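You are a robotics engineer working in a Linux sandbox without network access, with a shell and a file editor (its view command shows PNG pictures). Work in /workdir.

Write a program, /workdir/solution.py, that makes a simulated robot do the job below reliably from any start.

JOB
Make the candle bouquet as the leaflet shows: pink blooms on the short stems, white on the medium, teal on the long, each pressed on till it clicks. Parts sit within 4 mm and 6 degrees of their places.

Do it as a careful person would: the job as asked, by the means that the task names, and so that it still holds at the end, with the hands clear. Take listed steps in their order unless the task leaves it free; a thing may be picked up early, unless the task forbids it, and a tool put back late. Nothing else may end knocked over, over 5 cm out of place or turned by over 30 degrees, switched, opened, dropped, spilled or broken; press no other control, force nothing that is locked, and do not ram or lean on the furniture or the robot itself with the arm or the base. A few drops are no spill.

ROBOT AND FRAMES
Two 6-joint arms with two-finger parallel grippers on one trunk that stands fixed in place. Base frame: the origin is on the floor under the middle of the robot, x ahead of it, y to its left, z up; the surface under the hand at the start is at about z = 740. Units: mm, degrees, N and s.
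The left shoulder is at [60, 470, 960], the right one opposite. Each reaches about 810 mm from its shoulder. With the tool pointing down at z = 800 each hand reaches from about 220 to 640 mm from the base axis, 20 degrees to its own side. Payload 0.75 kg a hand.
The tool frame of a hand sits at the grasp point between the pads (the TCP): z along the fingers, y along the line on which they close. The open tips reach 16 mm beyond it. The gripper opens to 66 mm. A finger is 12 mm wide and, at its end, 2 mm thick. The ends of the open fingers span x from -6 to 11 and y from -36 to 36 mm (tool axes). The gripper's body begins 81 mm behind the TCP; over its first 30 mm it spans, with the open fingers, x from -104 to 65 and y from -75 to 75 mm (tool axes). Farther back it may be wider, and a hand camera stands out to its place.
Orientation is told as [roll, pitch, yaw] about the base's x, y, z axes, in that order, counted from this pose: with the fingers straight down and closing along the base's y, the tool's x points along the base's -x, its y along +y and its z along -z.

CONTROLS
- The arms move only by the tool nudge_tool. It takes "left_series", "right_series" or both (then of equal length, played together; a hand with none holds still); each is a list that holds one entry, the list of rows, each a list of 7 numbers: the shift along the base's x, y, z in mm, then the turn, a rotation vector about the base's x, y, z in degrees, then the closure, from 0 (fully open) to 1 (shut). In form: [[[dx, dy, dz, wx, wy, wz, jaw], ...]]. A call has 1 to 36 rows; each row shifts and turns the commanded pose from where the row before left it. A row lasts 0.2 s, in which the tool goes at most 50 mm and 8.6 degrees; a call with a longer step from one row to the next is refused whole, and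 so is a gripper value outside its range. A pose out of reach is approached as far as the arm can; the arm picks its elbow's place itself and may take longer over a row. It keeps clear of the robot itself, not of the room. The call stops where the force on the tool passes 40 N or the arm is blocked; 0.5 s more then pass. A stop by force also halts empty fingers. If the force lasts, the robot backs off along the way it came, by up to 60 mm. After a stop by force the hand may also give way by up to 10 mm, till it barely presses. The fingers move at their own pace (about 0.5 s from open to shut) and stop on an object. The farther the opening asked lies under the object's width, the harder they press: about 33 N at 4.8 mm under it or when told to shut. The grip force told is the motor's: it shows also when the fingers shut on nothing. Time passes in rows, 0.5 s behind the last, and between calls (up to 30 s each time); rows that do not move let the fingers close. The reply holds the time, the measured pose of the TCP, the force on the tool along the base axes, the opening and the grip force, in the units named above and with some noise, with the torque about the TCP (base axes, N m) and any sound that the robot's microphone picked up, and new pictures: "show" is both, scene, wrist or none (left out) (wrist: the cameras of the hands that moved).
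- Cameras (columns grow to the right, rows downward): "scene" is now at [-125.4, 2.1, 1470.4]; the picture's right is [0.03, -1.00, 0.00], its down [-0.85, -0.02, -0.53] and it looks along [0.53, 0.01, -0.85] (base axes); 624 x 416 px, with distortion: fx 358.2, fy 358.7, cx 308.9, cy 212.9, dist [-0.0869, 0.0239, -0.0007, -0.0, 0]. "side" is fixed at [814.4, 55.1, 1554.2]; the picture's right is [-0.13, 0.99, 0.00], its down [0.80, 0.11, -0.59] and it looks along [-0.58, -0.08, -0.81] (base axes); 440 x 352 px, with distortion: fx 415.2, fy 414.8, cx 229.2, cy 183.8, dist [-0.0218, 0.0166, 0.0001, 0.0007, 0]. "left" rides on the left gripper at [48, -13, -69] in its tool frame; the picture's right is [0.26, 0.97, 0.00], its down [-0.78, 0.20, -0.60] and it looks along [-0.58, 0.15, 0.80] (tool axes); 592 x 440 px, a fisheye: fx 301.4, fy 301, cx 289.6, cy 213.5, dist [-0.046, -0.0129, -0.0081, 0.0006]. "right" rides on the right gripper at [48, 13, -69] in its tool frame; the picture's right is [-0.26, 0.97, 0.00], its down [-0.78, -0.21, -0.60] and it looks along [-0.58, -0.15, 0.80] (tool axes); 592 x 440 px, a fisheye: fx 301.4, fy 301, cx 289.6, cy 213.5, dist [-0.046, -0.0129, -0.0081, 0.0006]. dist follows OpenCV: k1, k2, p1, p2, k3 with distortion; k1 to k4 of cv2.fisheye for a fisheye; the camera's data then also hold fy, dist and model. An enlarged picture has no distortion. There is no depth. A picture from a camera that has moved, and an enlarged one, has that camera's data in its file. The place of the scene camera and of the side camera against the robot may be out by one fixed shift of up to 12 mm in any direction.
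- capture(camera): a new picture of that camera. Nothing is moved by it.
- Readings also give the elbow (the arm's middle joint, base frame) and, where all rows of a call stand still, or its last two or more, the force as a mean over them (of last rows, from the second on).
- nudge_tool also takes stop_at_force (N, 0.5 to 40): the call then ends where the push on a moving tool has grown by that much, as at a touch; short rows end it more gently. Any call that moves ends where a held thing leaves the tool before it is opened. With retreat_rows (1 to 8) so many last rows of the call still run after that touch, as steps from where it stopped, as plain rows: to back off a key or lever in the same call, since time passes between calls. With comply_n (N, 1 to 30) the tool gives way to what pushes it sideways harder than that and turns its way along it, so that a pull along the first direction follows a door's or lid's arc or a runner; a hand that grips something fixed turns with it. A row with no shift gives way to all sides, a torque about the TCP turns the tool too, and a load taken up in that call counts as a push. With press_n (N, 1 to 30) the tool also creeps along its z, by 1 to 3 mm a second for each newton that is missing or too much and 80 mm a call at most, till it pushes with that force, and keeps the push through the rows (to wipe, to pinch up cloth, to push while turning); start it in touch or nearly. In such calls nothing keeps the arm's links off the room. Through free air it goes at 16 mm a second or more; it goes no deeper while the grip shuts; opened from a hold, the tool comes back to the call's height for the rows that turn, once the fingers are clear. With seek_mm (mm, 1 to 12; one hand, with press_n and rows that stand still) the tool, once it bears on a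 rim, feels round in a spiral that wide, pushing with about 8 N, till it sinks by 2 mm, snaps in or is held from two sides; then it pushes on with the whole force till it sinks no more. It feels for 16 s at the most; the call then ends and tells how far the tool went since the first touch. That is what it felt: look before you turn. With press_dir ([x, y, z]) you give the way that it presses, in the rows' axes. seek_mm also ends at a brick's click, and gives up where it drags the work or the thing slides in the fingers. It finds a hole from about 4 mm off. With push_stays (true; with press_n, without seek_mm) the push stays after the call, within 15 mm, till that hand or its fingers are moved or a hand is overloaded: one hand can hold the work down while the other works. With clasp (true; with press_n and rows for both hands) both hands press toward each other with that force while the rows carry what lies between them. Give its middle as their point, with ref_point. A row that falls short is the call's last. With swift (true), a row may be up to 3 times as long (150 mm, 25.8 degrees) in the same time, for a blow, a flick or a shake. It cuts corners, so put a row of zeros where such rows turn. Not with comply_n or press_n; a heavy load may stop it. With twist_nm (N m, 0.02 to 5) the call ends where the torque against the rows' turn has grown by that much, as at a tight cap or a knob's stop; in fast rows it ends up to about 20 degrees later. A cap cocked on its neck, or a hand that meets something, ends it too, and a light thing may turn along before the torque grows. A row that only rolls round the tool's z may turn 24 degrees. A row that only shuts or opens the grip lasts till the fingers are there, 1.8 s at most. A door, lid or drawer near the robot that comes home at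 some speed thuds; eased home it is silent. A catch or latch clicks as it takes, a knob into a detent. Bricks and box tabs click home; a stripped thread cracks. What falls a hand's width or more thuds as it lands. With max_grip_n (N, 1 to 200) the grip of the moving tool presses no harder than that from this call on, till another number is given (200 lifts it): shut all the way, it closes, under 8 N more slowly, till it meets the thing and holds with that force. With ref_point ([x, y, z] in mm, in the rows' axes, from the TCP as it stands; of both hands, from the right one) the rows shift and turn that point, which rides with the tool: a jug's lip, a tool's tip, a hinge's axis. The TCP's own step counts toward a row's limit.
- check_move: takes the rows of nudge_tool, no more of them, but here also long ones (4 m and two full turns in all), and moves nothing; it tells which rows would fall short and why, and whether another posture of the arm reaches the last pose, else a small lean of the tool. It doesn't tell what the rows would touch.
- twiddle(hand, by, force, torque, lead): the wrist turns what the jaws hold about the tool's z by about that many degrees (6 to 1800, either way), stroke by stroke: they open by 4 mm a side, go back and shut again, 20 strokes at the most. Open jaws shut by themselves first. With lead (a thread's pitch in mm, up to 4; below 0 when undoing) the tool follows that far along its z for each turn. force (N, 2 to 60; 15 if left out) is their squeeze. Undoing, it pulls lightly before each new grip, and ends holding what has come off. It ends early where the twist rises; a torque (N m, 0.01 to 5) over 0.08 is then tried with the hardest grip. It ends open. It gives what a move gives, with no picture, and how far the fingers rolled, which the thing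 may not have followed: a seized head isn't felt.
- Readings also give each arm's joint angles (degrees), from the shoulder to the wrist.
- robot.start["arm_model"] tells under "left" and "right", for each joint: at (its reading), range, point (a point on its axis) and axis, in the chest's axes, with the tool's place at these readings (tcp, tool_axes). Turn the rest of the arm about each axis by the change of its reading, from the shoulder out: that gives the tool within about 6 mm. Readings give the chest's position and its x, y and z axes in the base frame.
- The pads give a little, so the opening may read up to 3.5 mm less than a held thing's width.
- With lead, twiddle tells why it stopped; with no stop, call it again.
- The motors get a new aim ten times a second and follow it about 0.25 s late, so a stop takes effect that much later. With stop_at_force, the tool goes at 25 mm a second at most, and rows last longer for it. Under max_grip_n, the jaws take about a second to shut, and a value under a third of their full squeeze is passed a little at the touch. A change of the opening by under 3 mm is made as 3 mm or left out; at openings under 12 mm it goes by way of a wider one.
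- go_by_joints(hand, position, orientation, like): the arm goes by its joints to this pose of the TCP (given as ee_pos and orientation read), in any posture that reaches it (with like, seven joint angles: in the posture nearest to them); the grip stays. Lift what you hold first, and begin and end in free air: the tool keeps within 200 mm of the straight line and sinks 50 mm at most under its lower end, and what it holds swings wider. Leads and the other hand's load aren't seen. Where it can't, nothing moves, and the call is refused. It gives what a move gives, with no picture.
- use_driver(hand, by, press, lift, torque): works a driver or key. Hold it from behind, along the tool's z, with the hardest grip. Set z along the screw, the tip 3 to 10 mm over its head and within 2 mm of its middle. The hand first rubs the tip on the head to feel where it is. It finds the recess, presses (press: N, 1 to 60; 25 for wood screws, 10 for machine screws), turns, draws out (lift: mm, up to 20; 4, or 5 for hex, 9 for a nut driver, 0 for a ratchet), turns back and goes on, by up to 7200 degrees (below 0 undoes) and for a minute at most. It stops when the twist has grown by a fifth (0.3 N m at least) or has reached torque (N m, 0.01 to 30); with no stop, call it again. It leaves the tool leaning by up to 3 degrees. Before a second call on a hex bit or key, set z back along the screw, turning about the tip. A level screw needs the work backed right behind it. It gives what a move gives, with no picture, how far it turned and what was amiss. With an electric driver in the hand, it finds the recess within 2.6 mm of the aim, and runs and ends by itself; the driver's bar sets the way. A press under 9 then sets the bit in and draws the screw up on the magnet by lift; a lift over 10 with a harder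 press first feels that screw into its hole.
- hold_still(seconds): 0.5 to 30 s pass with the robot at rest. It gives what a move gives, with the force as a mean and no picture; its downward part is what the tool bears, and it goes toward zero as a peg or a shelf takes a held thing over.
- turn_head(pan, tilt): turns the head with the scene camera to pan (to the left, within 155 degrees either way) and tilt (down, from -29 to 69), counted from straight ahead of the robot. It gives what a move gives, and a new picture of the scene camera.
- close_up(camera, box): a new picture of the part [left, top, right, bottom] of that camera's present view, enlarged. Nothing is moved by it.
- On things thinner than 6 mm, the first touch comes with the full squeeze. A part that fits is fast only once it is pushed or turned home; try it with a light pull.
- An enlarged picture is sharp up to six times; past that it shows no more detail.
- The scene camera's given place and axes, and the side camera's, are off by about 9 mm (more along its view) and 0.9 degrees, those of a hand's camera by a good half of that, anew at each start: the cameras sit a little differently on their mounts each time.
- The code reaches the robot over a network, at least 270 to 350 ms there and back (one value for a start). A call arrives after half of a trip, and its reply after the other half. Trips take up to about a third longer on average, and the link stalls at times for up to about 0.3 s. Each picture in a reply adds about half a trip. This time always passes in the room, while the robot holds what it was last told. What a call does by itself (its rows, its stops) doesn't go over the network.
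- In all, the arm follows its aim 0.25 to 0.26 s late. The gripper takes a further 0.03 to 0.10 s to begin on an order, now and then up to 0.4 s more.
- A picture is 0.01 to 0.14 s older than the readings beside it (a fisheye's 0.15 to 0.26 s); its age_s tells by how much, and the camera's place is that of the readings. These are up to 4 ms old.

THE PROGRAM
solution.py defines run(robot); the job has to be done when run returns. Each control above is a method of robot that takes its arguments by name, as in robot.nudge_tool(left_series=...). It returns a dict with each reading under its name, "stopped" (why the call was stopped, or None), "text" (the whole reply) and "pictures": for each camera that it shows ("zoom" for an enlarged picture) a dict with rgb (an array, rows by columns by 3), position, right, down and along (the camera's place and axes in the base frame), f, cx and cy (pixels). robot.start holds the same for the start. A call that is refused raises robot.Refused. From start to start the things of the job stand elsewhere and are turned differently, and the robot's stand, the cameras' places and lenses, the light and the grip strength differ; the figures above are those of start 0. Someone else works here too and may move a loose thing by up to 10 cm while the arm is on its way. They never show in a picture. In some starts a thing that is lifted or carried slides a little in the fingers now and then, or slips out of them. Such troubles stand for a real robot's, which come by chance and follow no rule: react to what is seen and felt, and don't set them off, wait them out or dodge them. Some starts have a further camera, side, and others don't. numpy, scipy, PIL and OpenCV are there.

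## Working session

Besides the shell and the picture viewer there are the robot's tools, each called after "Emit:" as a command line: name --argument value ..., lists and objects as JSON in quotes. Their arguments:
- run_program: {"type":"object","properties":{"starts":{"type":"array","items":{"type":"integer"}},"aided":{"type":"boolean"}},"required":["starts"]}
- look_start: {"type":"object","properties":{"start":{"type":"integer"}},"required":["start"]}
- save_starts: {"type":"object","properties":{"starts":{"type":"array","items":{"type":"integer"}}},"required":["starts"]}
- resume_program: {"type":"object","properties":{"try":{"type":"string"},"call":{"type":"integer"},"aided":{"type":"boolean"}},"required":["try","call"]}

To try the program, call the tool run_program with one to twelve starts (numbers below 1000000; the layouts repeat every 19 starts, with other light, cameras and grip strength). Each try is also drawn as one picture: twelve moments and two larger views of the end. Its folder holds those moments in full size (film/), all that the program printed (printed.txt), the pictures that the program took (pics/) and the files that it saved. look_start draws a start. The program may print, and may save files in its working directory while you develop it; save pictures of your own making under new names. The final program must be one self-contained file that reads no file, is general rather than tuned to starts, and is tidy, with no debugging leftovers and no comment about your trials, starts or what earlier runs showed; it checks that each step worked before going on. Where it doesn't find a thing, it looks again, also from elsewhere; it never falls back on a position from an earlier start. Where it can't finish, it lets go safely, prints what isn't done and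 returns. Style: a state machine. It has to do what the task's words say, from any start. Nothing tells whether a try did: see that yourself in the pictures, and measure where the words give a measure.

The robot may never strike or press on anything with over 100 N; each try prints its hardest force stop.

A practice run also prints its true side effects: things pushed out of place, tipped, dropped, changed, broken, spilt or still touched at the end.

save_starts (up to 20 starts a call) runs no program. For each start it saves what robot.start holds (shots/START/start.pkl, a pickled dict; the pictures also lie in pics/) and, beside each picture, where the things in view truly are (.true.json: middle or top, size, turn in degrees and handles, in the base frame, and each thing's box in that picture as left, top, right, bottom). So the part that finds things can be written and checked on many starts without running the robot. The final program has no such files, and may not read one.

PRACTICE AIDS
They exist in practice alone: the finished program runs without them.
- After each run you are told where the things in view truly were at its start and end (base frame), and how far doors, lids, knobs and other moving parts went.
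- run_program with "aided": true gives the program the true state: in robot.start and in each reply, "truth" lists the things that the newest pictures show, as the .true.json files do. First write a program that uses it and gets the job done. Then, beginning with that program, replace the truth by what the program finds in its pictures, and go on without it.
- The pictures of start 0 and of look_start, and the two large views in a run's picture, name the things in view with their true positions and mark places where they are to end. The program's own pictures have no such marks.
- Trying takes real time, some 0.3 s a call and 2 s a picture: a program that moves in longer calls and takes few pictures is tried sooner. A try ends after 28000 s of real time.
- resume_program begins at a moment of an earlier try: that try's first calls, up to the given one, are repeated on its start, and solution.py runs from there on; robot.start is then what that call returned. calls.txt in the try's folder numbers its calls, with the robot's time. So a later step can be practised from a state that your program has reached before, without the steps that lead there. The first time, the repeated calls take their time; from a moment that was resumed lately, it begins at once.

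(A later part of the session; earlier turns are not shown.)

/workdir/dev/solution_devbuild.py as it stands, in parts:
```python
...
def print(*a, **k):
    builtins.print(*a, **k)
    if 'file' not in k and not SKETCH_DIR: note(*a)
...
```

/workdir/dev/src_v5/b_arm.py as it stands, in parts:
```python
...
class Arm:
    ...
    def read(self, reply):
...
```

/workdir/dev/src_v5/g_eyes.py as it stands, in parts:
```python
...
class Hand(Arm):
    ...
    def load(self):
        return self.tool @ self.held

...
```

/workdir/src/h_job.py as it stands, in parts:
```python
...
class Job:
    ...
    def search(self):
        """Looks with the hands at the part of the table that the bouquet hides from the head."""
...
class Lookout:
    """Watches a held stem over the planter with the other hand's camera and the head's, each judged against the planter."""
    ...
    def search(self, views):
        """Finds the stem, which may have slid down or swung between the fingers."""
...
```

View /tmp/m.png

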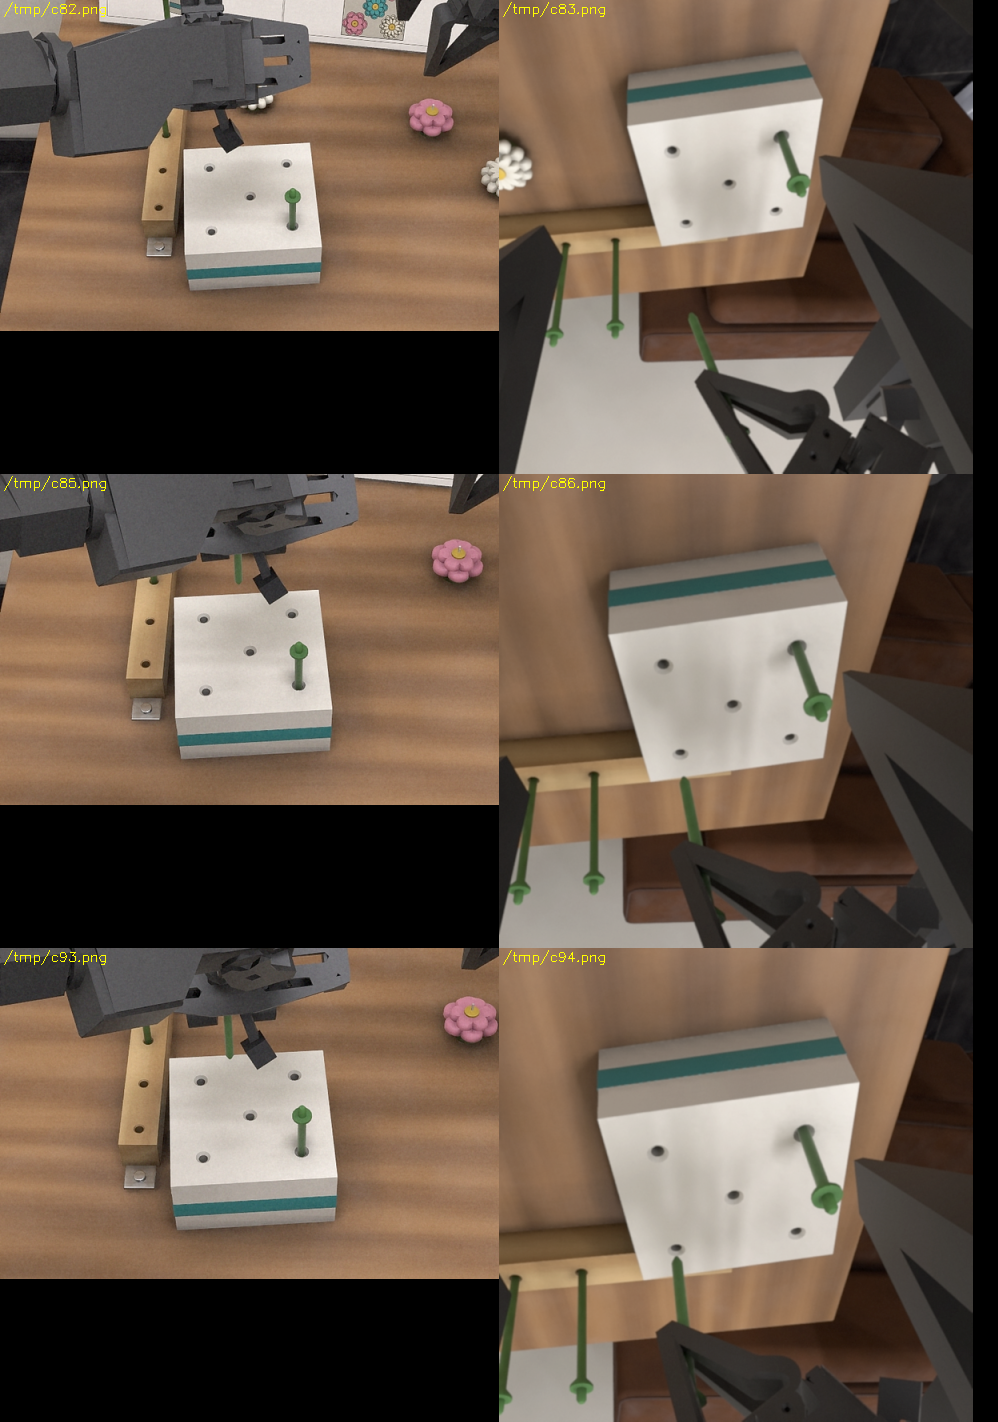

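```bash
cd /workdir && cat src/c_vision.py | sed -n 120,293p; cat src/d_parts.py
```

```text
def silhouette(profile, eye, colour, spacing=1.5, low=-np.inf, high=np.inf):
    """The outline, seen from eye, of a solid turned about z; profile lists (z, radius) upward."""
    profile = np.asarray(profile, float)
    points, tangents = [], []
    for (z0, r0), (z1, r1) in zip(profile, profile[1:]):
        count = max(1, int(np.hypot(z1 - z0, r1 - r0) / spacing))
        z = z0 + (np.arange(count) + 0.5) / count * (z1 - z0)
        slope = (r1 - r0) / max(z1 - z0, 1e-6)
        r = r0 + slope * (z - z0)
        cosine = (r + slope * (eye[2] - z)) / np.hypot(eye[0], eye[1])
        for side in (-1, 1):
            angle = np.arctan2(eye[1], eye[0]) + side * np.arccos(np.clip(cosine, -1, 1))
            radial = np.c_[np.cos(angle), np.sin(angle), 0 * z]
            points.append((radial * r[:, None] + z[:, None] * UP)[np.abs(cosine) < 1])
            tangents.append((radial * slope + UP)[np.abs(cosine) < 1])
    for z, r in profile:
        rim, radial = ring(r, z, max(16, int(2 * np.pi * r / min(spacing, 1.0))))
        points.append(rim)
        tangents.append(np.cross(UP, radial))
    points, tangents = np.vstack(points), np.vstack(tangents)
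    sight = unit(points - eye)
    across = unit(np.cross(tangents, sight))
    depth = np.linspace(-1, 1, 161) ** 3 * 3 * profile[:, 1].max()

    def blocked(through):
        probe = through[:, None] + sight[:, None] * depth[None, :, None]
        solid = np.interp(probe[..., 2], profile[:, 0], profile[:, 1], left=-1, right=-1)
        return (np.hypot(probe[..., 0], probe[..., 1]) < solid).any(axis=1)

    ahead, behind = blocked(points + 0.06 * across), blocked(points - 0.25 * across)
    behind_near, ahead_far = blocked(points - 0.06 * across), blocked(points + 0.25 * across)
    sign = (behind & ~ahead).astype(float) - (ahead_far & ~behind_near)
    keep = (sign != 0) & (points[:, 2] >= low) & (points[:, 2] <= high)
    return Outline(points[keep], (across * sign[:, None])[keep], colour)


def image_normals(view, pose, outline):
    points = pose(outline.points)
    pixels = view.project(points)
    outward = outline.outward @ pose.R.T
    along = view.project(points + 0.1 * unit(np.cross(outward, points - view.cam.p))) - pixels
    normals = unit(along[:, ::-1] * [1, -1])
    scale = np.sum((view.project(points + 0.1 * outward) - pixels) * normals, axis=1) / 0.1
    return pixels, normals * np.sign(scale)[:, None], np.maximum(np.abs(scale), 1e-3)


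def edge_match(view, outline, inner, outer):
    """How much the colours at these pixels look like the two sides of the outline."""
    match = view.sample(view.tint(outline.inside), inner)
    if outline.outside:
        return match * view.sample(view.tint(outline.outside), outer)
    return match * (1 - view.sample(view.tint(outline.inside), outer))


def find_edges(view, pose, outline, reach):
    """Searches across the outline for its edge, up to reach mm. Gives pixels, normals, px per mm and found flags."""
    pixels, normals, scale = image_normals(view, pose, outline)
    half = float(np.clip(reach * np.median(scale), 2.0, 60.0))
    offsets = np.arange(-half - 1, half + 1.01, 0.5)
    line = pixels[:, None] + offsets[None, :, None] * normals[:, None]
    rgb = view.sample(view.rgb, line)
    change = rgb[:, 2:] - rgb[:, :-2]
    slope = np.linalg.norm(change, axis=-1)
    if outline.step:
        slope = slope * (outline.step * change.sum(axis=-1) > 0)
    gap = (np.maximum(2.2, 0.45 * scale)[:, None] * normals)[:, None]
    match = edge_match(view, outline, line[:, 1:-1] - gap, line[:, 1:-1] + gap)
    peak = (slope[:, 1:-1] >= slope[:, :-2]) & (slope[:, 1:-1] > slope[:, 2:])
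    strength = slope[:, 1:-1] / (np.linalg.norm(rgb[:, 2:-2], axis=-1) + 40)
    score = peak * match[:, 1:-1] * np.minimum(strength, 0.2) ** 0.7 * (strength > 0.012) * (1 - 0.4 * (offsets[2:-2] / half) ** 2)
    best, rows = score.argmax(axis=1) + 1, np.arange(len(pixels))
    a, b, c = slope[rows, best - 1], slope[rows, best], slope[rows, best + 1]
    offset = offsets[best + 1] + 0.25 * np.clip((c - a) / np.maximum(2 * b - a - c, 1e-6), -1, 1)
    edges = pixels + offset[:, None] * normals
    shown = view.shows(pixels, 3)
    return edges, normals, scale, shown & view.shows(edges, 3) & (score.max(axis=1) > 0) & (match[rows, best] > 0.3), shown


class Fit:
    """A thing's pose fitted to its outlines in some pictures, from a guess with a given spread or covariance."""

    def __init__(self, views, outlines_from, guess, spread, reaches):
        self.pose = guess
        self.covariance = np.diag(np.square(spread)) if np.ndim(spread) == 1 else spread
        self.count, self.share = 0, 0.0
        prior = np.linalg.inv(self.covariance)
        for reach in reaches:
            residuals, jacobians, noises, shown_count = [], [], [], 0
            for view in views:
                for outline in outlines_from(self.pose.inv()(view.cam.p)):
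                    if not len(outline.points):
                        continue
                    edges, normals, scale, found, shown = find_edges(view, self.pose, outline, reach)
                    shown_count += shown.sum()
                    points, edges, normals, scale = outline.points[found], edges[found], normals[found], scale[found]

                    def misfit(x):
                        return np.sum((view.project(self.pose.nudged(x)(points)) - edges) * normals, axis=1) / scale

                    residuals.append(misfit(np.zeros(6)))
                    jacobians.append(np.array([(misfit(0.05 * e) - residuals[-1]) / 0.05 for e in np.eye(6)]).T)
                    noises.append(np.hypot(0.35 / scale, 0.06))
            if sum(len(r) for r in residuals) < 6:
                self.count, self.share = 0, 0.0
                return
            r, J, noise = np.concatenate(residuals), np.vstack(jacobians), np.concatenate(noises)
            drift, x = self.pose.minus(guess), np.zeros(6)
            for width in reach * np.array([0.6, 0.4, 0.3, 0.2, 0.15, 0.12, 0.1, 0.1]):
                sigma = np.maximum(noise, width)
                weight = 0.25 / sigma**2 / (1 + ((r + J @ x) / (1.5 * sigma)) ** 2) ** 2
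                information = J.T @ (J * weight[:, None]) + prior
                x = -np.linalg.solve(information, J.T @ (weight * r) + prior @ drift)
            self.pose, self.covariance = self.pose.nudged(x), np.linalg.inv(information)
            self.count = int(np.sum(np.abs(r + J @ x) < 3 * noise))
            self.share = self.count / max(shown_count, 1)


def shift_matches(views, outlines_from, guess, shifts, gap):
    """How well the outlines match the pictures' colours, from 0 to 1, for each shift of the guess; gap is the tolerance in mm."""
    total, count = np.zeros(len(shifts)), 0
    for view in views:
        for outline in outlines_from(guess.inv()(view.cam.p)):
            if outline.step or not len(outline.points):
                continue
            pixels, normals, scale = image_normals(view, guess, outline)
            count += view.shows(pixels).sum()
            pixels, aside = view.project(guess(outline.points)[None] + shifts[:, None]), normals * np.maximum(gap * scale, 2.0)[:, None]
            total += np.sum(edge_match(view, outline, pixels - aside, pixels + aside) * view.shows(pixels), axis=1)
    return total / max(count, 1)


def best_shift(views, outlines_from, guesses, shifts, gap=2.0):
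    """The best matching pose among the shifted guesses, and its match. Of two nearly as good, the smaller shift wins."""
    matches = np.array([shift_matches(views, outlines_from, guess, shifts, gap) for guess in guesses])
    sizes = np.sum(shifts**2, axis=1)
    guess, shift = np.unravel_index(np.argmax(matches - 0.06 * sizes / sizes.max()), matches.shape)
    return guesses[guess].shifted(shifts[shift]), matches[guess, shift]


def shift_grid(reach, step, heights=(0,)):
    """Level shifts within a circle, at some heights."""
    grid = np.arange(-(reach // step), reach // step + 1) * step
    shifts = np.stack(np.meshgrid(grid, grid, heights), axis=-1).reshape(-1, 3).astype(float)
    return shifts[np.hypot(shifts[:, 0], shifts[:, 1]) <= reach]


def shifts_across(view, point, reach, step, depths=(0,)):
    """A grid of shifts across the line of sight to a point, at some depths along it."""
    return shift_grid(reach, step, depths) @ turn_onto(view.cam.R[:, 2], point - view.cam.p).dot(view.cam.R).T


def enlarge(robot, camera, view, points, optics, margin=8.0):
    """A close-up of the part of a camera's view that holds these points."""
    pixels = np.clip(view.project(points), 0, view.size - 1)
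    shape = np.ones(2) if view.fisheye else view.size / view.size[0]
    half = shape * np.clip(np.max((np.ptp(pixels, axis=0) / 2 + margin) / shape), view.size[0] / 12, np.min(view.size / shape) / 2)
    middle = np.clip((pixels.min(axis=0) + pixels.max(axis=0)) / 2, half, view.size - half)
    box = np.round(np.r_[middle - half, middle + half]).astype(int)
    return View(robot.close_up(camera=camera, box=box.tolist())["pictures"]["zoom"], optics)


def stitch(views, optics):
    """One picture made of close-ups of the same camera."""
    focal = min(view.focal[0] for view in views)
    low = np.min([-view.centre * focal / view.focal for view in views], axis=0)
    size = (np.max([(view.size - view.centre) * focal / view.focal for view in views], axis=0) - low).astype(int)
    canvas = np.zeros((size[1], size[0], 3), np.uint8)
    for view in views:
        scale = focal / view.focal
        cv2.warpAffine(np.ascontiguousarray(view.picture["rgb"], np.uint8), np.c_[np.diag(scale), -view.centre * scale - low],
                       canvas.shape[1::-1], canvas, cv2.INTER_LINEAR, cv2.BORDER_TRANSPARENT)
    return View(dict(views[0].picture, rgb=canvas, f=focal, fy=focal, cx=-low[0], cy=-low[1]), optics)


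# ---------------------------------------------------------------- the parts' shapes

TABLE_Z = 740.0
PLANTER_HALF, PLANTER_HEIGHT, HOLE_PITCH, HOLE_DEPTH = 60.0, 60.0, 36.0, 40.0
STRIPE_TOP, STRIPE_BOTTOM, STRIPE_HALF = -23.5, -39.5, 60.4
HOLES = np.array([[0, 0, 0], [1, 1, 0], [-1, 1, 0], [-1, -1, 0], [1, -1, 0]]) * HOLE_PITCH
PLAIN_TOP = np.array([(x, y, 0) for x in (-50, -18, 18, 50) for y in (-50, -18, 18, 50)])
STEM_LENGTH = {"short": 94.0, "medium": 124.0, "long": 154.0}
BLOOM_FOR = {"short": "pink", "medium": "white", "long": "teal"}
PEG_LENGTH = 9.0
RACK_ORDER, RACK_PITCH, RACK_FLOOR, SLOT_DEPTH = ("short", "short", "medium", "medium", "long"), 45.3, 5.0, 25.0
RACK_HEIGHT = RACK_FLOOR + SLOT_DEPTH + 10.0  # with some room over it
BLOOM_RADIUS, DISC_HEIGHT, WICK_HEIGHT = 23.0, 25.5, 34.0
DISC_PROFILE = [(24.4, 6.36), (25.8, 6.07), (26.7, 0.8)]
CALYX_PROFILE = [(0.0, 13.55), (10.0, 18.1), (10.5, 21.0), (18.0, 23.0)]
LEAFLET_HALF, LEAFLET_HEIGHT, LEAFLET_LEAN = 210.0, 282.0, 20.0


def finger_outlines(eye):
    """Silhouette edges of the two open fingers in the tool frame."""
    outlines = []
    for side in (-1, 1):
        near, far, base, outer, flank = (np.array([x, side * (y + FULL_OPENING / 2), z]) for x, y, z in (
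            (4.65, 0, 16), (-4.65, 0, 16), (-15, 0, -32.8), (4.65, 2.2, 16), (12.5, 19.1, -22.8)))
        edges = [(outer, flank, 16, (1, side, 1)), (near, far, 8, (0, -side, 1)), (far, base, 16, (-1, -side, 0))]
        for a, b, count, outward in edges[:2] if side * eye[1] > 0 else edges:
            outlines.append(straight_edge(a + 0.1 * (b - a), b - 0.1 * (b - a), count, outward, eye, "dark"))
    return outlines


def stem_outlines(length, low=-np.inf, high=np.inf, spacing=1.5):
    """A stem's frame has its origin at the foot."""
    profile = [(0, 1.2), (4, 3), (length - 16, 3), (length - 11, 6.92), (length - 9, 6.92), (length - 8.99, 3), (length - 2, 3), (length, 2)]
    return lambda eye: [silhouette(profile, eye, "green", spacing, low, high)]


def disc_outlines(eye):
    """The yellow middle of a bloom. A bloom's frame has its origin at the mouth of the socket."""
    return [silhouette(DISC_PROFILE, eye, "gold", spacing=0.6)]


def bloom_outlines(eye):
    return disc_outlines(eye) + [silhouette(CALYX_PROFILE, eye, "green", spacing=1.0, high=7.0)]


def planter_outlines(free_holes=()):
    """The planter's frame has its origin in the middle of the top."""

    def outlines_from(eye):
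        outlines, half = [], PLANTER_HALF
        faces = [heading(90 * k) for k in range(4)]
        facing = [(eye - half * n) @ n / np.linalg.norm(eye - half * n) for n in faces]
        for k, n in enumerate(faces):
            t = np.cross(UP, n)
            a, b = half * n - 0.94 * half * t, half * n + 0.94 * half * t
            if facing[k] < -0.02:
                outlines.append(straight_edge(a, b, 24, n - UP * 1e-3, eye, "white"))
            if facing[k] > 0.12:
                outlines.append(straight_edge(a, b, 16, -UP, eye, "white", "white", step=-1))
                for z, outward in ((STRIPE_TOP, UP), (STRIPE_BOTTOM, -UP)):
                    shift = z * UP + (STRIPE_HALF - half) * n
                    outlines.append(straight_edge(a + shift, b + shift, 20, outward, eye, "teal", "white"))
                for side in (-1, 1):
                    if facing[(k + side) % 4] < -0.02:
                        corner = half * (n + side * t)
                        outlines.append(straight_edge(corner - 2 * UP, corner + (STRIPE_TOP + 2) * UP, 6, side * t, eye, "white"))
                        outlines.append(straight_edge(corner + (STRIPE_TOP - 2) * UP, corner + (STRIPE_BOTTOM + 2) * UP, 6, side * t, eye, "teal"))
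        for hole in HOLES[list(free_holes)]:
            sight = unit(eye - hole)
            if sight[2] > 0.55:
                rim, radial = ring(3.3, -2.0, 14)
                seen = (radial @ sight < 0.1) | (sight[2] > 0.76)
                outlines.append(Outline(hole + rim[seen], radial[seen], "any", "white", step=1))
        return outlines

    return outlines_from


def leaflet_outlines(eye):
    """The foot of the leaflet's face. Its frame lies in the middle of that edge, with x pointing away from the reader."""
    slant, end = rot([0, LEAFLET_LEAN, 0])[:, 2], np.array([0, LEAFLET_HALF, 0])
    return [straight_edge(-0.97 * end, 0.97 * end, 30, (-1, 0, 0), eye, "white")] + [
        straight_edge(side * end + 8 * slant, side * end + 70 * slant, 6, side * end, eye, "white") for side in (-1, 1)]


class Solid:
    """Room that a thing takes up: a box with these half sizes, grown sideways by radius."""

    def __init__(self, pose, half, radius=0.0):
        self.pose, self.half, self.radius = pose, np.array(half, np.float32), radius

    def distance(self, points):
        over = np.abs((points - self.pose.p.astype(np.float32)) @ self.pose.R.astype(np.float32)) - self.half
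        x, y, z = over[..., 0], over[..., 1], over[..., 2]
        side = np.hypot(np.maximum(x, 0), np.maximum(y, 0)) + np.minimum(np.maximum(x, y), 0) - self.radius
        return np.hypot(np.maximum(side, 0), np.maximum(z, 0)) + np.minimum(np.maximum(side, z), 0)

    def hides(self, points, eye, margin=1.0):
        """Whether it stands between each point and the eye."""
        steps, points = np.arange(8.0, 420.0, 6.0)[:, None], np.asarray(points)[..., None, :]
        between = steps[:, 0] < np.linalg.norm(eye - points, axis=-1)
        return np.any((self.distance(points + steps * unit(eye - points)) < margin) & between, axis=-1)


def column(foot, height, radius):
    return Solid(Pose(foot + UP * height / 2), (0, 0, height / 2), radius)


def bloom_solids(foot):
    return [column(foot, 22, BLOOM_RADIUS), column(foot, 29, 13)]


def beam(a, b, radius):
    return Solid(Pose((a + b) / 2, turn_onto(UP, b - a)), (0, 0, np.linalg.norm(b - a) / 2 + radius / 2), radius)


def arm_solids(hand, pose):
    """Room that an arm takes up with its tool at this pose."""
    wrist, elbow = wrist_of(pose), elbow_of(hand, inverse(hand, pose))
    return [Solid(pose @ Pose([0, 0, -12]), (12, 38, 28)), Solid(pose @ Pose([18, 0, -72]), (46, 75, 33)),
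            Solid(pose @ Pose([-38, 0, -125]), (72, 30, 22)), beam(pose([0, 0, -120]), wrist, 40),
            beam(wrist, elbow, 42), beam(elbow, SHOULDER[hand], 50)]


def hand_spheres(hand, opening):
    """Rows of x, y, z and radius in the tool frame that cover a hand."""
    finger = [(0, 1, 12, 5), (3, 3, 2, 5.5), (4, 7, -9, 7.5), (5, 11, -22, 10), (9, 15, -38, 14), (12, 20, -58, 17), (10, 25, -74, 17)]
    spheres = [(across, side * (opening / 2 + y), z, r) for x, y, z, r in finger for across in sorted({-x, x}) for side in (-1, 1)]
    spheres += [(x, y, -93, 16) for x in (-9, 9) for y in np.linspace(-62, 62, 6)]
    camera = -13 * SIDE[hand]
    spheres += [(48, camera, -69, 12), (53, camera, -82, 14), (32, camera, -88, 12), (-85, 8, -120, 28), (-85, -8, -120, 28), (-45, 0, -115, 20)]
    return np.array(spheres + [(-4, 0, z, 36) for z in (-125, -160, -195)])


def swept_spheres(hand, spheres, poses, q):
    """Centres and radii of these spheres of the hand, and of some along the forearm, at each of many poses."""
    wrist = wrist_of(poses)[..., None, :]
    forearm = wrist + np.array([0.15, 0.3, 0.5])[:, None] * (elbow_of(hand, q)[..., None, :] - wrist)
    centres = np.concatenate([poses.p[..., None, :] + spheres[..., :3] @ np.swapaxes(poses.R, -1, -2), forearm], axis=-2)
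    return centres.astype(np.float32), np.r_[np.atleast_2d(spheres[..., 3])[0], 36, 36, 36].astype(np.float32)
```

```bash
cd /workdir && cat dev/rec2.py dev/r2.py; ls runs | tr '\n' ' '; ls /tmp/*.pkl /workdir/dev/*.pkl 2>/dev/null; df -h /workdir /tmp | cat
```

```text
"""rec2.py RUNDIR: replays with the run's own code; stores the inputs of see_held, see_stem, spot_planted_stem and Lookout.measure"""
import sys
sys.argv.append('own')
src=open('/workdir/dev/replay.py').read().replace("SKETCH_DIR = '/tmp/sk'; shutil.rmtree(SKETCH_DIR, ignore_errors=True); os.makedirs(SKETCH_DIR)","SKETCH_DIR='/tmp/none'").replace("try: run(Fake())","""
REC=[]; SEEN=[]
def P(p): return p and (p.p,p.R)
def pk(v,optics): return (dict(v.picture,rgb=cv2.imencode('.png',v.picture['rgb'])[1]),v.cam.p,v.cam.R,optics.gains)
_zoom=Hand.zoom
def zoom(self,pts):
    v=_zoom(self,pts); SEEN[:]=[pk(v,self.optics)]; return v
Hand.zoom=zoom
_look=Hand.look
def look(self):
    v=_look(self); SEEN[:]=[pk(v,self.optics)]; return v
Hand.look=look
def wrapf(name):
    f=globals()[name]
    def g(hand,*a):
        st=dict(name=hand.name,tool=P(hand.tool),pose=P(hand.pose),held=P(hand.held),part=hand.part,width=hand.width)
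        r=f(hand,*a); REC.append((name,Tap.calls,list(SEEN),st,[P(x) if isinstance(x,Pose) else (P(x.rack),dict(x.racked)) if isinstance(x,Table) else x for x in a],P(r) if isinstance(r,Pose) else r,P(hand.held),Tap.truth)); return r
    globals()[name]=g
for n in ('see_held','see_held_bloom','see_stem','spot_planted_stem','see_bloom','spot_racked_stem'):
    if n in globals(): wrapf(n)
_views,_measure=Lookout.views,Lookout.measure
def views(self,*a):
    vs=_views(self,*a); self.last=[pk(vs[0],self.job.head.optics),pk(vs[1],self.watcher.optics)]; return vs
def measure(self):
    h=self.holder; st=dict(tool=P(h.tool),held=P(h.held),drift=self.drift,first=not self.found if hasattr(self,'found') else self.spread is None,kind=self.kind,shown=self.shown,hole=self.hole)
    _measure(self); REC.append(('measure',Tap.calls,self.last,st,[],P(h.load.shifted(self.drift)),None,Tap.truth))
Lookout.views,Lookout.measure=views,measure
def sketch(*a): pass
try: run(Fake())""")
exec(src)
pickle.dump(REC,open('/tmp/r2_'+os.path.basename(d)+'.pkl','wb'))
"""helpers for the records of rec2.py"""
exec(open('/workdir/dev/an2.py').read())
def note(*a): pass
def sketch(*a): pass
def view_of(pk):
    pic,p,R,g=pk; o=Optics(); o.gains=np.float32(g); v=View(dict(pic,rgb=cv2.imdecode(pic['rgb'],1)),o); v.cam=Pose(p,R); return v
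def records(name,pat='*'):
    for f in sorted(glob.glob(f'/tmp/r2_{pat}.pkl')):
        for r in pickle.load(open(f,'rb')):
            if r[0]==name: yield (f[8:-4],)+r[1:]
class FakeHand:
    def __init__(s,st,view):
        s.tool=Pose(*st['tool']); s.held=st['held'] and Pose(*st['held']); s.part=st['part']; s.view=view; s.width=st['width']; s.name=st['name']
    @property
    def load(s): return s.tool@s.held
    def zoom(s,pts): return s.view
002_start4 003_start4 004_start18 005_start18 006_start18 007_start18 008_start18 009_start18 009_start5 010_start18 011_start19 011_start20 011_start21 011_start22 011_start23 011_start24 011_start25 011_start26 011_start27 011_start28 011_start29 011_start30 012_start18 013_start18 013_start2 013_start5 014_start13 014_start2 014_start5 015_start0 015_start1 015_start10 015_start11 015_start12 015_start14 015_start3 015_start4 015_start6 015_start7 015_start8 015_start9 016_start0 017_start0 018_start0 019_start0 020_start0 021_start0 021_start12 021_start15 021_start16 021_start17 021_start18 022_start16 022_start18 022_start31 022_start32 022_start33 022_start34 022_start35 022_start36 023_start7 024_start18 025_start18 026_start7 027_start37 027_start38 027_start39 028_start37 028_start38 028_start40 029_start41 029_start42 029_start43 029_start44 029_start45 029_start46 029_start47 029_start48 029_start49 029_start50 029_start51 029_start52 /tmp/r2_015_start0.pkl
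/tmp/r2_015_start1.pkl
/tmp/r2_015_start11.pkl
/tmp/r2_015_start12.pkl
/tmp/r2_015_start3.pkl
/tmp/r2_015_start4.pkl
/tmp/r2_015_start6.pkl
/tmp/r2_015_start7.pkl
/tmp/r2_015_start8.pkl
/tmp/r2_015_start9.pkl
/tmp/r2_021_start0.pkl
/tmp/r2_021_start12.pkl
/tmp/r2_021_start15.pkl
/tmp/r2_021_start16.pkl
/tmp/r2_021_start17.pkl
/tmp/r2_021_start18.pkl
/tmp/r2_022_start16.pkl
/tmp/r2_022_start31.pkl
/tmp/r2_022_start32.pkl
/tmp/r2_022_start35.pkl
/tmp/r2_028_start38.pkl
/tmp/r2_028_start40.pkl
/tmp/rec_015_start11.pkl
/tmp/rec_015_start7.pkl
/tmp/rec_015_start8.pkl
Filesystem      Size  Used Avail Use% Mounted on
/dev/vda        252G  7.3G   74G   9% /
/dev/vda        252G  7.3G   74G   9% /
```

```bash
cd /workdir && cat > dev/lk.py <<'E'
"""lk.py prefixes: Lookout.measure statistics from the notes"""
import sys,glob,re,numpy as np
rows=[]
def vec(s): return np.array([float(x) for x in s.split()])
for p in sys.argv[1:]:
  for d in sorted(glob.glob(f'/workdir/runs/{p}_start*')):
    try: L=open(d+'/notes.txt').read().splitlines()
    except FileNotFoundError: continue
    k=0
    for i,l in enumerate(L):
        if '== PLANT' in l: k=0
        m=re.search(r'\] drift \[(.*?)\] share ([\d.]+)',l)
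        if m:
            sh=float(m[2]); j=i-1
            while not (re.search(r'\] stem \[',L[j]) and f' {m[2]} [' in L[j]): j-=1
            sd=vec(re.findall(r'\[([^\]]*)\]',L[j])[-1]); cnt=int(re.search(r'\] (\d+) [\d.]+ \[',L[j])[1])
            e=re.search(r'stem error \[(.*?)\]',L[i+1]); e=vec(e[1]) if e else np.full(3,np.nan)
            last=any('] sink' in x for x in L[i+1:i+5])
            rows.append((d[14:],l.split()[0][1:],k,last,sh,cnt,sd,vec(m[1]),e)); k+=1
np.set_printoptions(precision=2,suppress=True)
print(len(rows),'measures',sum(r[3] for r in rows),'last')
for name,sel in (('first',[r for r in rows if r[2]==0]),('last',[r for r in rows if r[3]])):
    print(name,'share pct',np.percentile([r[4] for r in sel],[0,2,5,10,25,50]),'sd pct',np.percentile([r[6][:2].max() for r in sel],[50,75,90,95,98,100]),'drift',np.percentile([np.linalg.norm(r[7]) for r in sel],[50,75,90,95,98,100]))
for r in rows:
    if r[6][:2].max()>0.6 or r[4]<0.6: print(*r)
E
python3 dev/lk.py 021 022 029
```

```text
463 measures 127 last
first share pct [0.37 0.74 0.8  0.86 0.92 0.96] sd pct [0.13 0.15 0.16 0.18 0.22 0.93] drift [ 7.58 10.4  14.57 18.06 20.91 39.63]
last share pct [0.5  0.62 0.68 0.75 0.81 0.88] sd pct [0.11 0.12 0.13 0.16 0.31 2.  ] drift [ 6.97  9.73 14.41 17.09 21.35 39.42]
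022_start33 367 3 True 0.58 129 [0.28 0.49 0.67 0.45 0.27 1.  ] [0.9  7.12 2.42] [0.52 0.41 0.41]
029_start42 83 0 False 0.37 50 [0.21 0.93 0.65 3.8  0.63 1.  ] [ -4.23  32.97 -13.19] [  1.08  33.56 -19.01]
029_start42 86 1 False 0.47 64 [0.09 2.09 1.69 1.47 0.25 1.  ] [ -5.83  27.51 -16.54] [  0.09  25.23 -19.88]
029_start42 91 2 False 0.5 68 [0.09 2.01 1.72 1.46 0.21 1.  ] [ -5.36  26.23 -16.51] [  0.59  23.2  -19.7 ]
029_start42 94 3 True 0.5 68 [0.09 2.   1.73 1.47 0.2  1.  ] [ -5.33  25.34 -16.21] [  0.11  22.71 -19.5 ]
029_start43 368 2 False 0.59 129 [0.09 0.1  0.15 0.14 0.19 1.  ] [ 0.17  1.9  -0.23] [0.13 0.21 0.65]
029_start52 392 5 False 0.58 129 [0.25 0.47 0.64 0.44 0.25 1.  ] [1.9  9.42 4.25] [ 0.21 -0.23  0.98]
```

```bash
cd /workdir && cat > dev/trk.py <<'E'
"""trk.py RUNDIR hand word a b: hand pose and the true place of the nearest thing in the tool frame"""
import sys,pickle,numpy as np
from scipy.spatial.transform import Rotation
np.set_printoptions(precision=1,suppress=True,linewidth=200)
L=pickle.load(open(sys.argv[1]+'/log.pkl','rb')); h=sys.argv[2]
for i in range(int(sys.argv[4]),int(sys.argv[5])):
    n,kw,r=L[i]
    if isinstance(r,str): print(i,n,r); continue
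    s=''
    if h+'_ee_pos' in r:
        R=Rotation.from_euler('xyz',r[h+'_orientation'],degrees=True).as_matrix()@np.diag([-1,1,-1.]); p=np.array(r[h+'_ee_pos'])
        s=f"{p} {r[h+'_orientation']} w{r[h+'_grip_width']} F{r[h+'_force']}"
    c=[(R.T@(np.array(t['centre'])-p),t) for t in r.get('truth') or [] if sys.argv[3] in t['name']]
    if c:
        v,t=min(c,key=lambda x:np.linalg.norm(x[0])); s+=f" | {t['name'][:8]} {t['centre']} tilt {t['tilt']} in tool {v}"
    print(i,n[:6],[k[:5]+str(len(kw[k][0])) for k in kw if 'series' in k],r.get('time_s'),s,r.get('heard',''))
E
python3 dev/trk.py runs/029_start42 left stem 74 84; python3 dev/trk.py runs/029_start49 left stem 34 46; python3 dev/trk.py runs/029_start44 right stem 74 84;  python3 dev/trk.py runs/029_start51 right stem 196 206
```

```text
74 nudge_ ['left_3'] 157.4 [464.6 111.6 811.4] [-4.4, -33.7, -70.0] w25.9 F[7.4, -4.5, -4.5] | short st [455.0, 110.0, 792.0] tilt 0 in tool [12.2 -8.4 15.8] 
75 close_ [] None  | short st [455.0, 110.0, 792.0] tilt 0 in tool [12.2 -8.4 15.8] 
76 nudge_ ['left_2'] 160.3 [463.5 111.6 811.9] [-4.4, -33.8, -70.4] w5.4 F[5.3, -2.8, 0.1] | short st [455.0, 110.0, 792.0] tilt 0 in tool [12.2 -7.3 16.4] 
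77 nudge_ ['left_4'] 162.0 [464.5 111.  840.5] [-4.6, -33.5, -70.0] w5.4 F[0.3, 0.2, -4.2] | short st [457.0, 110.0, 821.0] tilt 0 in tool [12.1 -6.1 15.9] 
78 nudge_ ['left_5'] 163.8 [464.1 111.3 872.3] [-4.3, -33.6, -70.6] w5.4 F[1.3, -0.2, -4.5] | short st [457.0, 111.0, 853.0] tilt 0 in tool [12.4 -5.7 15.4] 
79 nudge_ ['left_5'] 165.7 [466.1 110.3 922.1] [-4.4, -33.6, -70.5] w5.4 F[-0.2, 0.0, -4.3] | short st [461.0, 110.0, 902.0] tilt 1 in tool [12.3 -3.7 16.3] 
80 nudge_ ['left_25'] 171.5 [425.5  70.1 931.7] [-1.5, -41.3, 13.0] w5.4 F[-3.6, 6.3, 0.1] | short st [426.0, 60.0, 925.0] tilt 14 in tool [ 5.8 -9.8  4.1] 
81 nudge_ ['right20'] 176.5 [425.6  70.1 931.7] [-1.5, -41.3, 13.1] w5.4 F[-3.2, 6.4, 0.3] | short st [426.0, 60.0, 925.0] tilt 14 in tool [ 5.8 -9.8  4. ] 
82 close_ [] None  | short st [426.0, 60.0, 925.0] tilt 14 in tool [ 5.8 -9.8  4. ] 
83 close_ [] None  | short st [426.0, 60.0, 926.0] tilt 14 in tool [ 5.2 -9.8  3.3] 
74 nudge_ ['right3'] 167.1 [262.7 110.  802.2] [0.3, -29.3, 86.7] w25.8 F[0.9, 2.4, -2.4] | short st [260.0, 110.0, 792.0] tilt 0 in tool [5.1 2.6 8.8] 
75 close_ [] None  | short st [260.0, 110.0, 792.0] tilt 0 in tool [5.1 2.6 8.8] 
76 nudge_ ['right2'] 170.0 [262.3 110.8 802.5] [0.4, -29.6, 86.8] w5.5 F[0.9, 0.8, 0.0] | short st [259.0, 110.0, 792.0] tilt 1 in tool [6.  3.2 8.7] 
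77 nudge_ ['right4'] 171.7 [262.6 110.4 830.3] [0.5, -29.2, 86.7] w5.5 F[0.0, -0.6, -4.4] | short st [259.0, 111.0, 820.0] tilt 0 in tool [4.7 3.5 9.2] 
78 nudge_ ['right5'] 173.5 [262.9 110.9 861.7] [0.5, -29.2, 86.7] w5.5 F[-0.2, 0.8, -4.4] | short st [259.0, 111.0, 851.0] tilt 0 in tool [5.3 3.8 9.3] 
79 nudge_ ['right26'] 179.6 [384.4 -50.5 937. ] [-2.5, -38.1, -13.8] w5.2 F[4.3, 9.3, -1.8] | short st [372.0, -42.0, 921.0] tilt 7 in tool [20.9  5.5  3.7] 
80 nudge_ ['left_21'] 184.9 [384.5 -50.7 937. ] [-2.3, -38.1, -14.1] w5.2 F[4.9, 10.8, -0.5] | short st [373.0, -42.0, 921.0] tilt 7 in tool [20.3  5.8  4.2] 
81 close_ [] None  | short st [373.0, -42.0, 921.0] tilt 7 in tool [20.3  5.8  4.2] 
82 close_ [] None  | short st [373.0, -42.0, 921.0] tilt 7 in tool [20.3  5.8  4.2] 
83 nudge_ ['right7'] 188.6 [406.8 -52.5 889.8] [-4.0, -33.1, -13.5] w5.2 F[-4.0, -7.3, 0.2] | short st [394.0, -44.0, 875.0] tilt 2 in tool [20.2  5.6  4.1] Traceback (most recent call last):
  File "/workdir/dev/trk.py", line 13, in <module>
    c=[(R.T@(np.array(t['centre'])-p),t) for t in r.get('truth') or [] if sys.argv[3] in t['name']]
        ^
NameError: name 'R' is not defined. Did you mean: 'r'?
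Traceback (most recent call last):
  File "/workdir/dev/trk.py", line 13, in <module>
    c=[(R.T@(np.array(t['centre'])-p),t) for t in r.get('truth') or [] if sys.argv[3] in t['name']]
        ^
NameError: name 'R' is not defined. Did you mean: 'r'?
```

```bash
cd /workdir && sed -i 's/^L=pickle/R,p=np.eye(3),np.zeros(3)\nL=pickle/' dev/trk.py && python3 dev/trk.py runs/029_start49 left stem 33 58; grep -n -A32 "== PLANT" runs/029_start49/notes.txt | head -50 | grep -v planter
```

```text
33 nudge_ ['left_6'] 82.9 [318.1 256.9 809.8] [-2.3, -37.7, -72.4] w25.8 F[-4.3, 1.9, 4.1] | short st [310.0, 260.0, 792.0] tilt 0 in tool [15.2 -6.3 11. ] 
34 close_ [] None  | short st [310.0, 260.0, 792.0] tilt 0 in tool [15.2 -6.3 11. ] 
35 nudge_ ['left_2'] 85.7 [317.3 255.1 809.5] [-2.4, -37.8, -72.5] w6.0 F[-3.9, 1.2, 1.9] | short st [311.0, 260.0, 792.0] tilt 1 in tool [15.9 -4.1 10. ] 
36 nudge_ ['left_4'] 87.4 [316.1 255.5 839.6] [-2.6, -37.9, -72.4] w5.8 F[-1.4, 0.4, -3.4] | short st [311.0, 260.0, 822.0] tilt 0 in tool [15.4 -3.  10.5] 
37 nudge_ ['left_4'] 89.1 [318.5 255.1 869. ] [-2.2, -37.8, -73.0] w5.8 F[-0.7, -0.4, -4.2] | short st [314.0, 259.0, 852.0] tilt 1 in tool [14.4 -2.8 10.5] 
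38 nudge_ ['left_22'] 94.4 [325.  227.2 891.8] [-8.4, -3.2, -35.8] w5.8 F[-4.3, 4.4, -0.4] | short st [316.0, 233.0, 880.0] tilt 33 in tool [11.3  1.1 11.1] 
39 nudge_ ['left_22'] 99.9 [ 425.   202.4 1009.7] [-0.3, -42.6, 31.5] w5.8 F[-4.5, 6.6, -1.1] | short st [424.0, 197.0, 997.0] tilt 7 in tool [11.3 -4.   6.9] 
40 nudge_ ['left_7'] 102.2 [423.4 204.8 905.4] [-3.3, -41.4, 34.0] w5.8 F[-0.3, -1.5, 3.4] | short st [422.0, 199.0, 892.0] tilt 6 in tool [12.2 -3.6  7.4] 
41 nudge_ ['right21'] 107.3 [423.5 205.  905.3] [-3.3, -41.4, 34.0] w5.8 F[1.2, -0.8, 3.0] | short st [422.0, 199.0, 892.0] tilt 6 in tool [12.2 -3.7  7.2] 
42 close_ [] None  | short st [422.0, 199.0, 892.0] tilt 6 in tool [12.2 -3.7  7.2] 
43 close_ [] None  | short st [422.0, 199.0, 892.0] tilt 6 in tool [12.2 -3.7  7.2] 
44 nudge_ ['left_5'] 112.5 [429.1 208.3 866.9] [0.6, -36.5, 30.9] w5.8 F[-3.9, 4.9, 0.4] | short st [426.0, 203.0, 854.0] tilt 2 in tool [12.  -3.   7.1] 
45 nudge_ ['left_3'] 114.0 [429.7 209.3 866.1] [0.6, -36.3, 31.6] w5.8 F[-3.9, 5.2, 0.5] | short st [427.0, 204.0, 853.0] tilt 2 in tool [11.8 -3.2  7.5] 
46 nudge_ ['left_3'] 115.5 [431.  207.3 867.1] [0.2, -36.4, 31.7] w5.8 F[-4.0, 5.2, 1.2] | short st [428.0, 202.0, 854.0] tilt 2 in tool [12.1 -3.   7.4] 
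47 close_ [] None  | short st [428.0, 202.0, 854.0] tilt 2 in tool [12.1 -3.   7.4] 
48 close_ [] None  | short st [428.0, 202.0, 854.0] tilt 2 in tool [12.1 -3.   7.4] 
49 nudge_ ['left_7'] 119.1 [430.3 207.1 850.1] [-0.1, -36.5, 31.7] w5.8 F[1.5, -0.4, 1.6] | short st [427.0, 201.0, 837.0] tilt 1 in tool [12.6 -3.4  7. ] 
50 close_ [] None  | short st [427.0, 201.0, 837.0] tilt 1 in tool [12.6 -3.4  7. ] 
51 close_ [] None  | short st [427.0, 201.0, 837.0] tilt 1 in tool [12.6 -3.4  7. ] 
52 nudge_ ['left_10'] 123.4 [429.3 207.9 826.5] [-0.6, -36.8, 31.8] w5.8 F[1.6, -0.9, 3.0] | short st [427.0, 202.0, 813.0] tilt 2 in tool [12.1 -3.7  7.8] 
53 nudge_ ['left_2'] 124.9 [429.2 207.6 826.3] [-0.5, -37.0, 31.6] w17.7 F[0.7, -1.5, 3.4] | short st [427.0, 203.0, 807.0] tilt 1 in tool [15.  -2.7 12.9] 
54 nudge_ ['left_4'] 126.7 [408.3 195.  841.5] [-0.2, -37.1, 31.6] w17.7 F[4.8, -4.6, -3.5] | short st [427.0, 203.0, 807.0] tilt 1 in tool [ 4.8 -2.8 39.7] 
55 nudge_ ['left_8'] 129.2 [387.1 182.4 899.9] [-0.4, -37.1, 31.8] w17.7 F[0.4, -0.2, -5.1] | short st [427.0, 203.0, 807.0] tilt 1 in tool [ 20.3  -2.8 101.1] 
56 close_ [] None  | short st [427.0, 203.0, 807.0] tilt 1 in tool [ 20.3  -2.8 101.1] 
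57 close_ [] None  | short st [427.0, 203.0, 807.0] tilt 1 in tool [ 20.3  -2.8 101.1] 
30:[37 89s] == PLANT
33-[43 107s] stem [ 0.15  0.2  -0.39 -1.08 -2.38 -0.01] 93 0.69 [0.1  0.24 0.17 1.45 0.24 1.  ]
34-[43 107s] stem [-1.67 -0.66 -1.46 -1.22  5.41  0.02] 97 0.71 [0.1  0.24 0.16 1.4  0.26 1.  ]
35-[43 107s] stem [ 1.05  0.92 -2.33 -0.77 -1.17  0.01] 57 0.42 [0.19 0.23 0.32 1.68 0.48 1.  ]
36-[43 107s] stem [-1.24 -1.35 -0.04 -3.4  13.12  0.13] 96 0.7 [0.1  0.24 0.16 1.53 0.27 1.  ]
37-[43 107s] stem [ 0.32  1.27 -1.07  0.27 -0.7   0.  ] 32 0.24 [0.27 0.24 0.24 2.19 2.99 1.  ]
38-[43 107s] stem [ 0.25 -1.27  0.43 -2.31  0.72 -0.06] 42 0.32 [0.31 0.25 0.3  1.01 3.64 0.99]
39-[43 107s] stem [-0.92 -0.27  0.92 -0.23  0.58 -0.  ] 25 0.19 [0.37 0.28 0.34 2.66 3.54 1.  ]
40-[43 107s] drift [-2.31 -0.68 -0.54] share 0.69 trim [ 0.12  0.6  -0.21]
41-[43 107s]    stem error [0.29 1.13 0.52] tilt 5.77 6
42-[43 107s] miss 7.0 [-0.45 -2.07 38.76] 5.77
45-[48 116s] stem [-0.35 -0.83  0.25  0.34  0.56 -0.  ] 116 0.86 [0.1  0.15 0.16 0.51 0.25 1.  ]
46-[48 116s] drift [-2.08 -0.85 -0.3 ] share 0.86 trim [-0.35  0.9   0.13]
47-[48 116s]    stem error [0.78 0.44 0.51] tilt 0.54 2
48-[48 116s] miss 7.0 [0.93 0.17 0.52] 0.54
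49-[49 119s] sink -10.0 [ 0.45 -0.19  0.51] [ 1.5 -0.4  1.6]
52-[51 119s] stem [-0.5  -0.36  0.    0.27  0.27 -0.  ] 64 0.76 [0.18 0.46 0.5  1.25 0.38 1.  ]
53-[52 123s] sink -34.0 [-0.07  0.43  0.91] [ 1.6 -0.9  3. ]
56-[57 129s] stem [ 0.15  1.75 -0.57  0.2   0.12  0.  ] 108 0.53 [0.23 0.88 0.24 1.06 0.18 1.  ]
57-[57 129s] standing 0.43
58-[57 129s] == SURVEY
61-[63 140s]    errors [('pl', [-1, 3]), ('lo', [2, 7]), ('pi', [-2, 5]), ('pi', [-1, 4]), ('wh', [-1, 4]), ('wh', [0, 4]), ('te', [0, 4])]
62-[63 140s] == PLAN
--
75:[77 175s] == PLANT
78-[82 185s] stem [-0.22  0.63 -2.34  0.37 -0.5   0.  ] 132 0.96 [0.1  0.11 0.14 0.3  0.24 1.  ]
79-[82 185s] drift [-4.74  6.25 -6.31] share 0.96 trim [-2.09  1.81  1.63]
80-[82 185s]    stem error [-0.17  0.54 -0.14] tilt 6.26 6
81-[82 185s] miss 28.0 [-4.45  7.03 35.14] 6.26
84-[85 188s] stem [ 0.47 -0.51  0.66 -0.1   0.18 -0.  ] 130 0.95 [0.07 0.11 0.12 0.28 0.18 1.  ]
85-[85 188s] drift [-4.08  6.84 -5.65] share 0.95 trim [-1.95  1.75  1.5 ]
86-[85 188s]    stem error [0.37 0.34 0.42] tilt 2.11 2
87-[85 188s] miss 7.0 [ 1.31  1.14 22.45] 2.11
90-[89 193s] stem [ 0.5   0.19  0.54  0.01 -0.22  0.  ] 130 0.96 [0.06 0.12 0.13 0.28 0.15 1.  ]
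```

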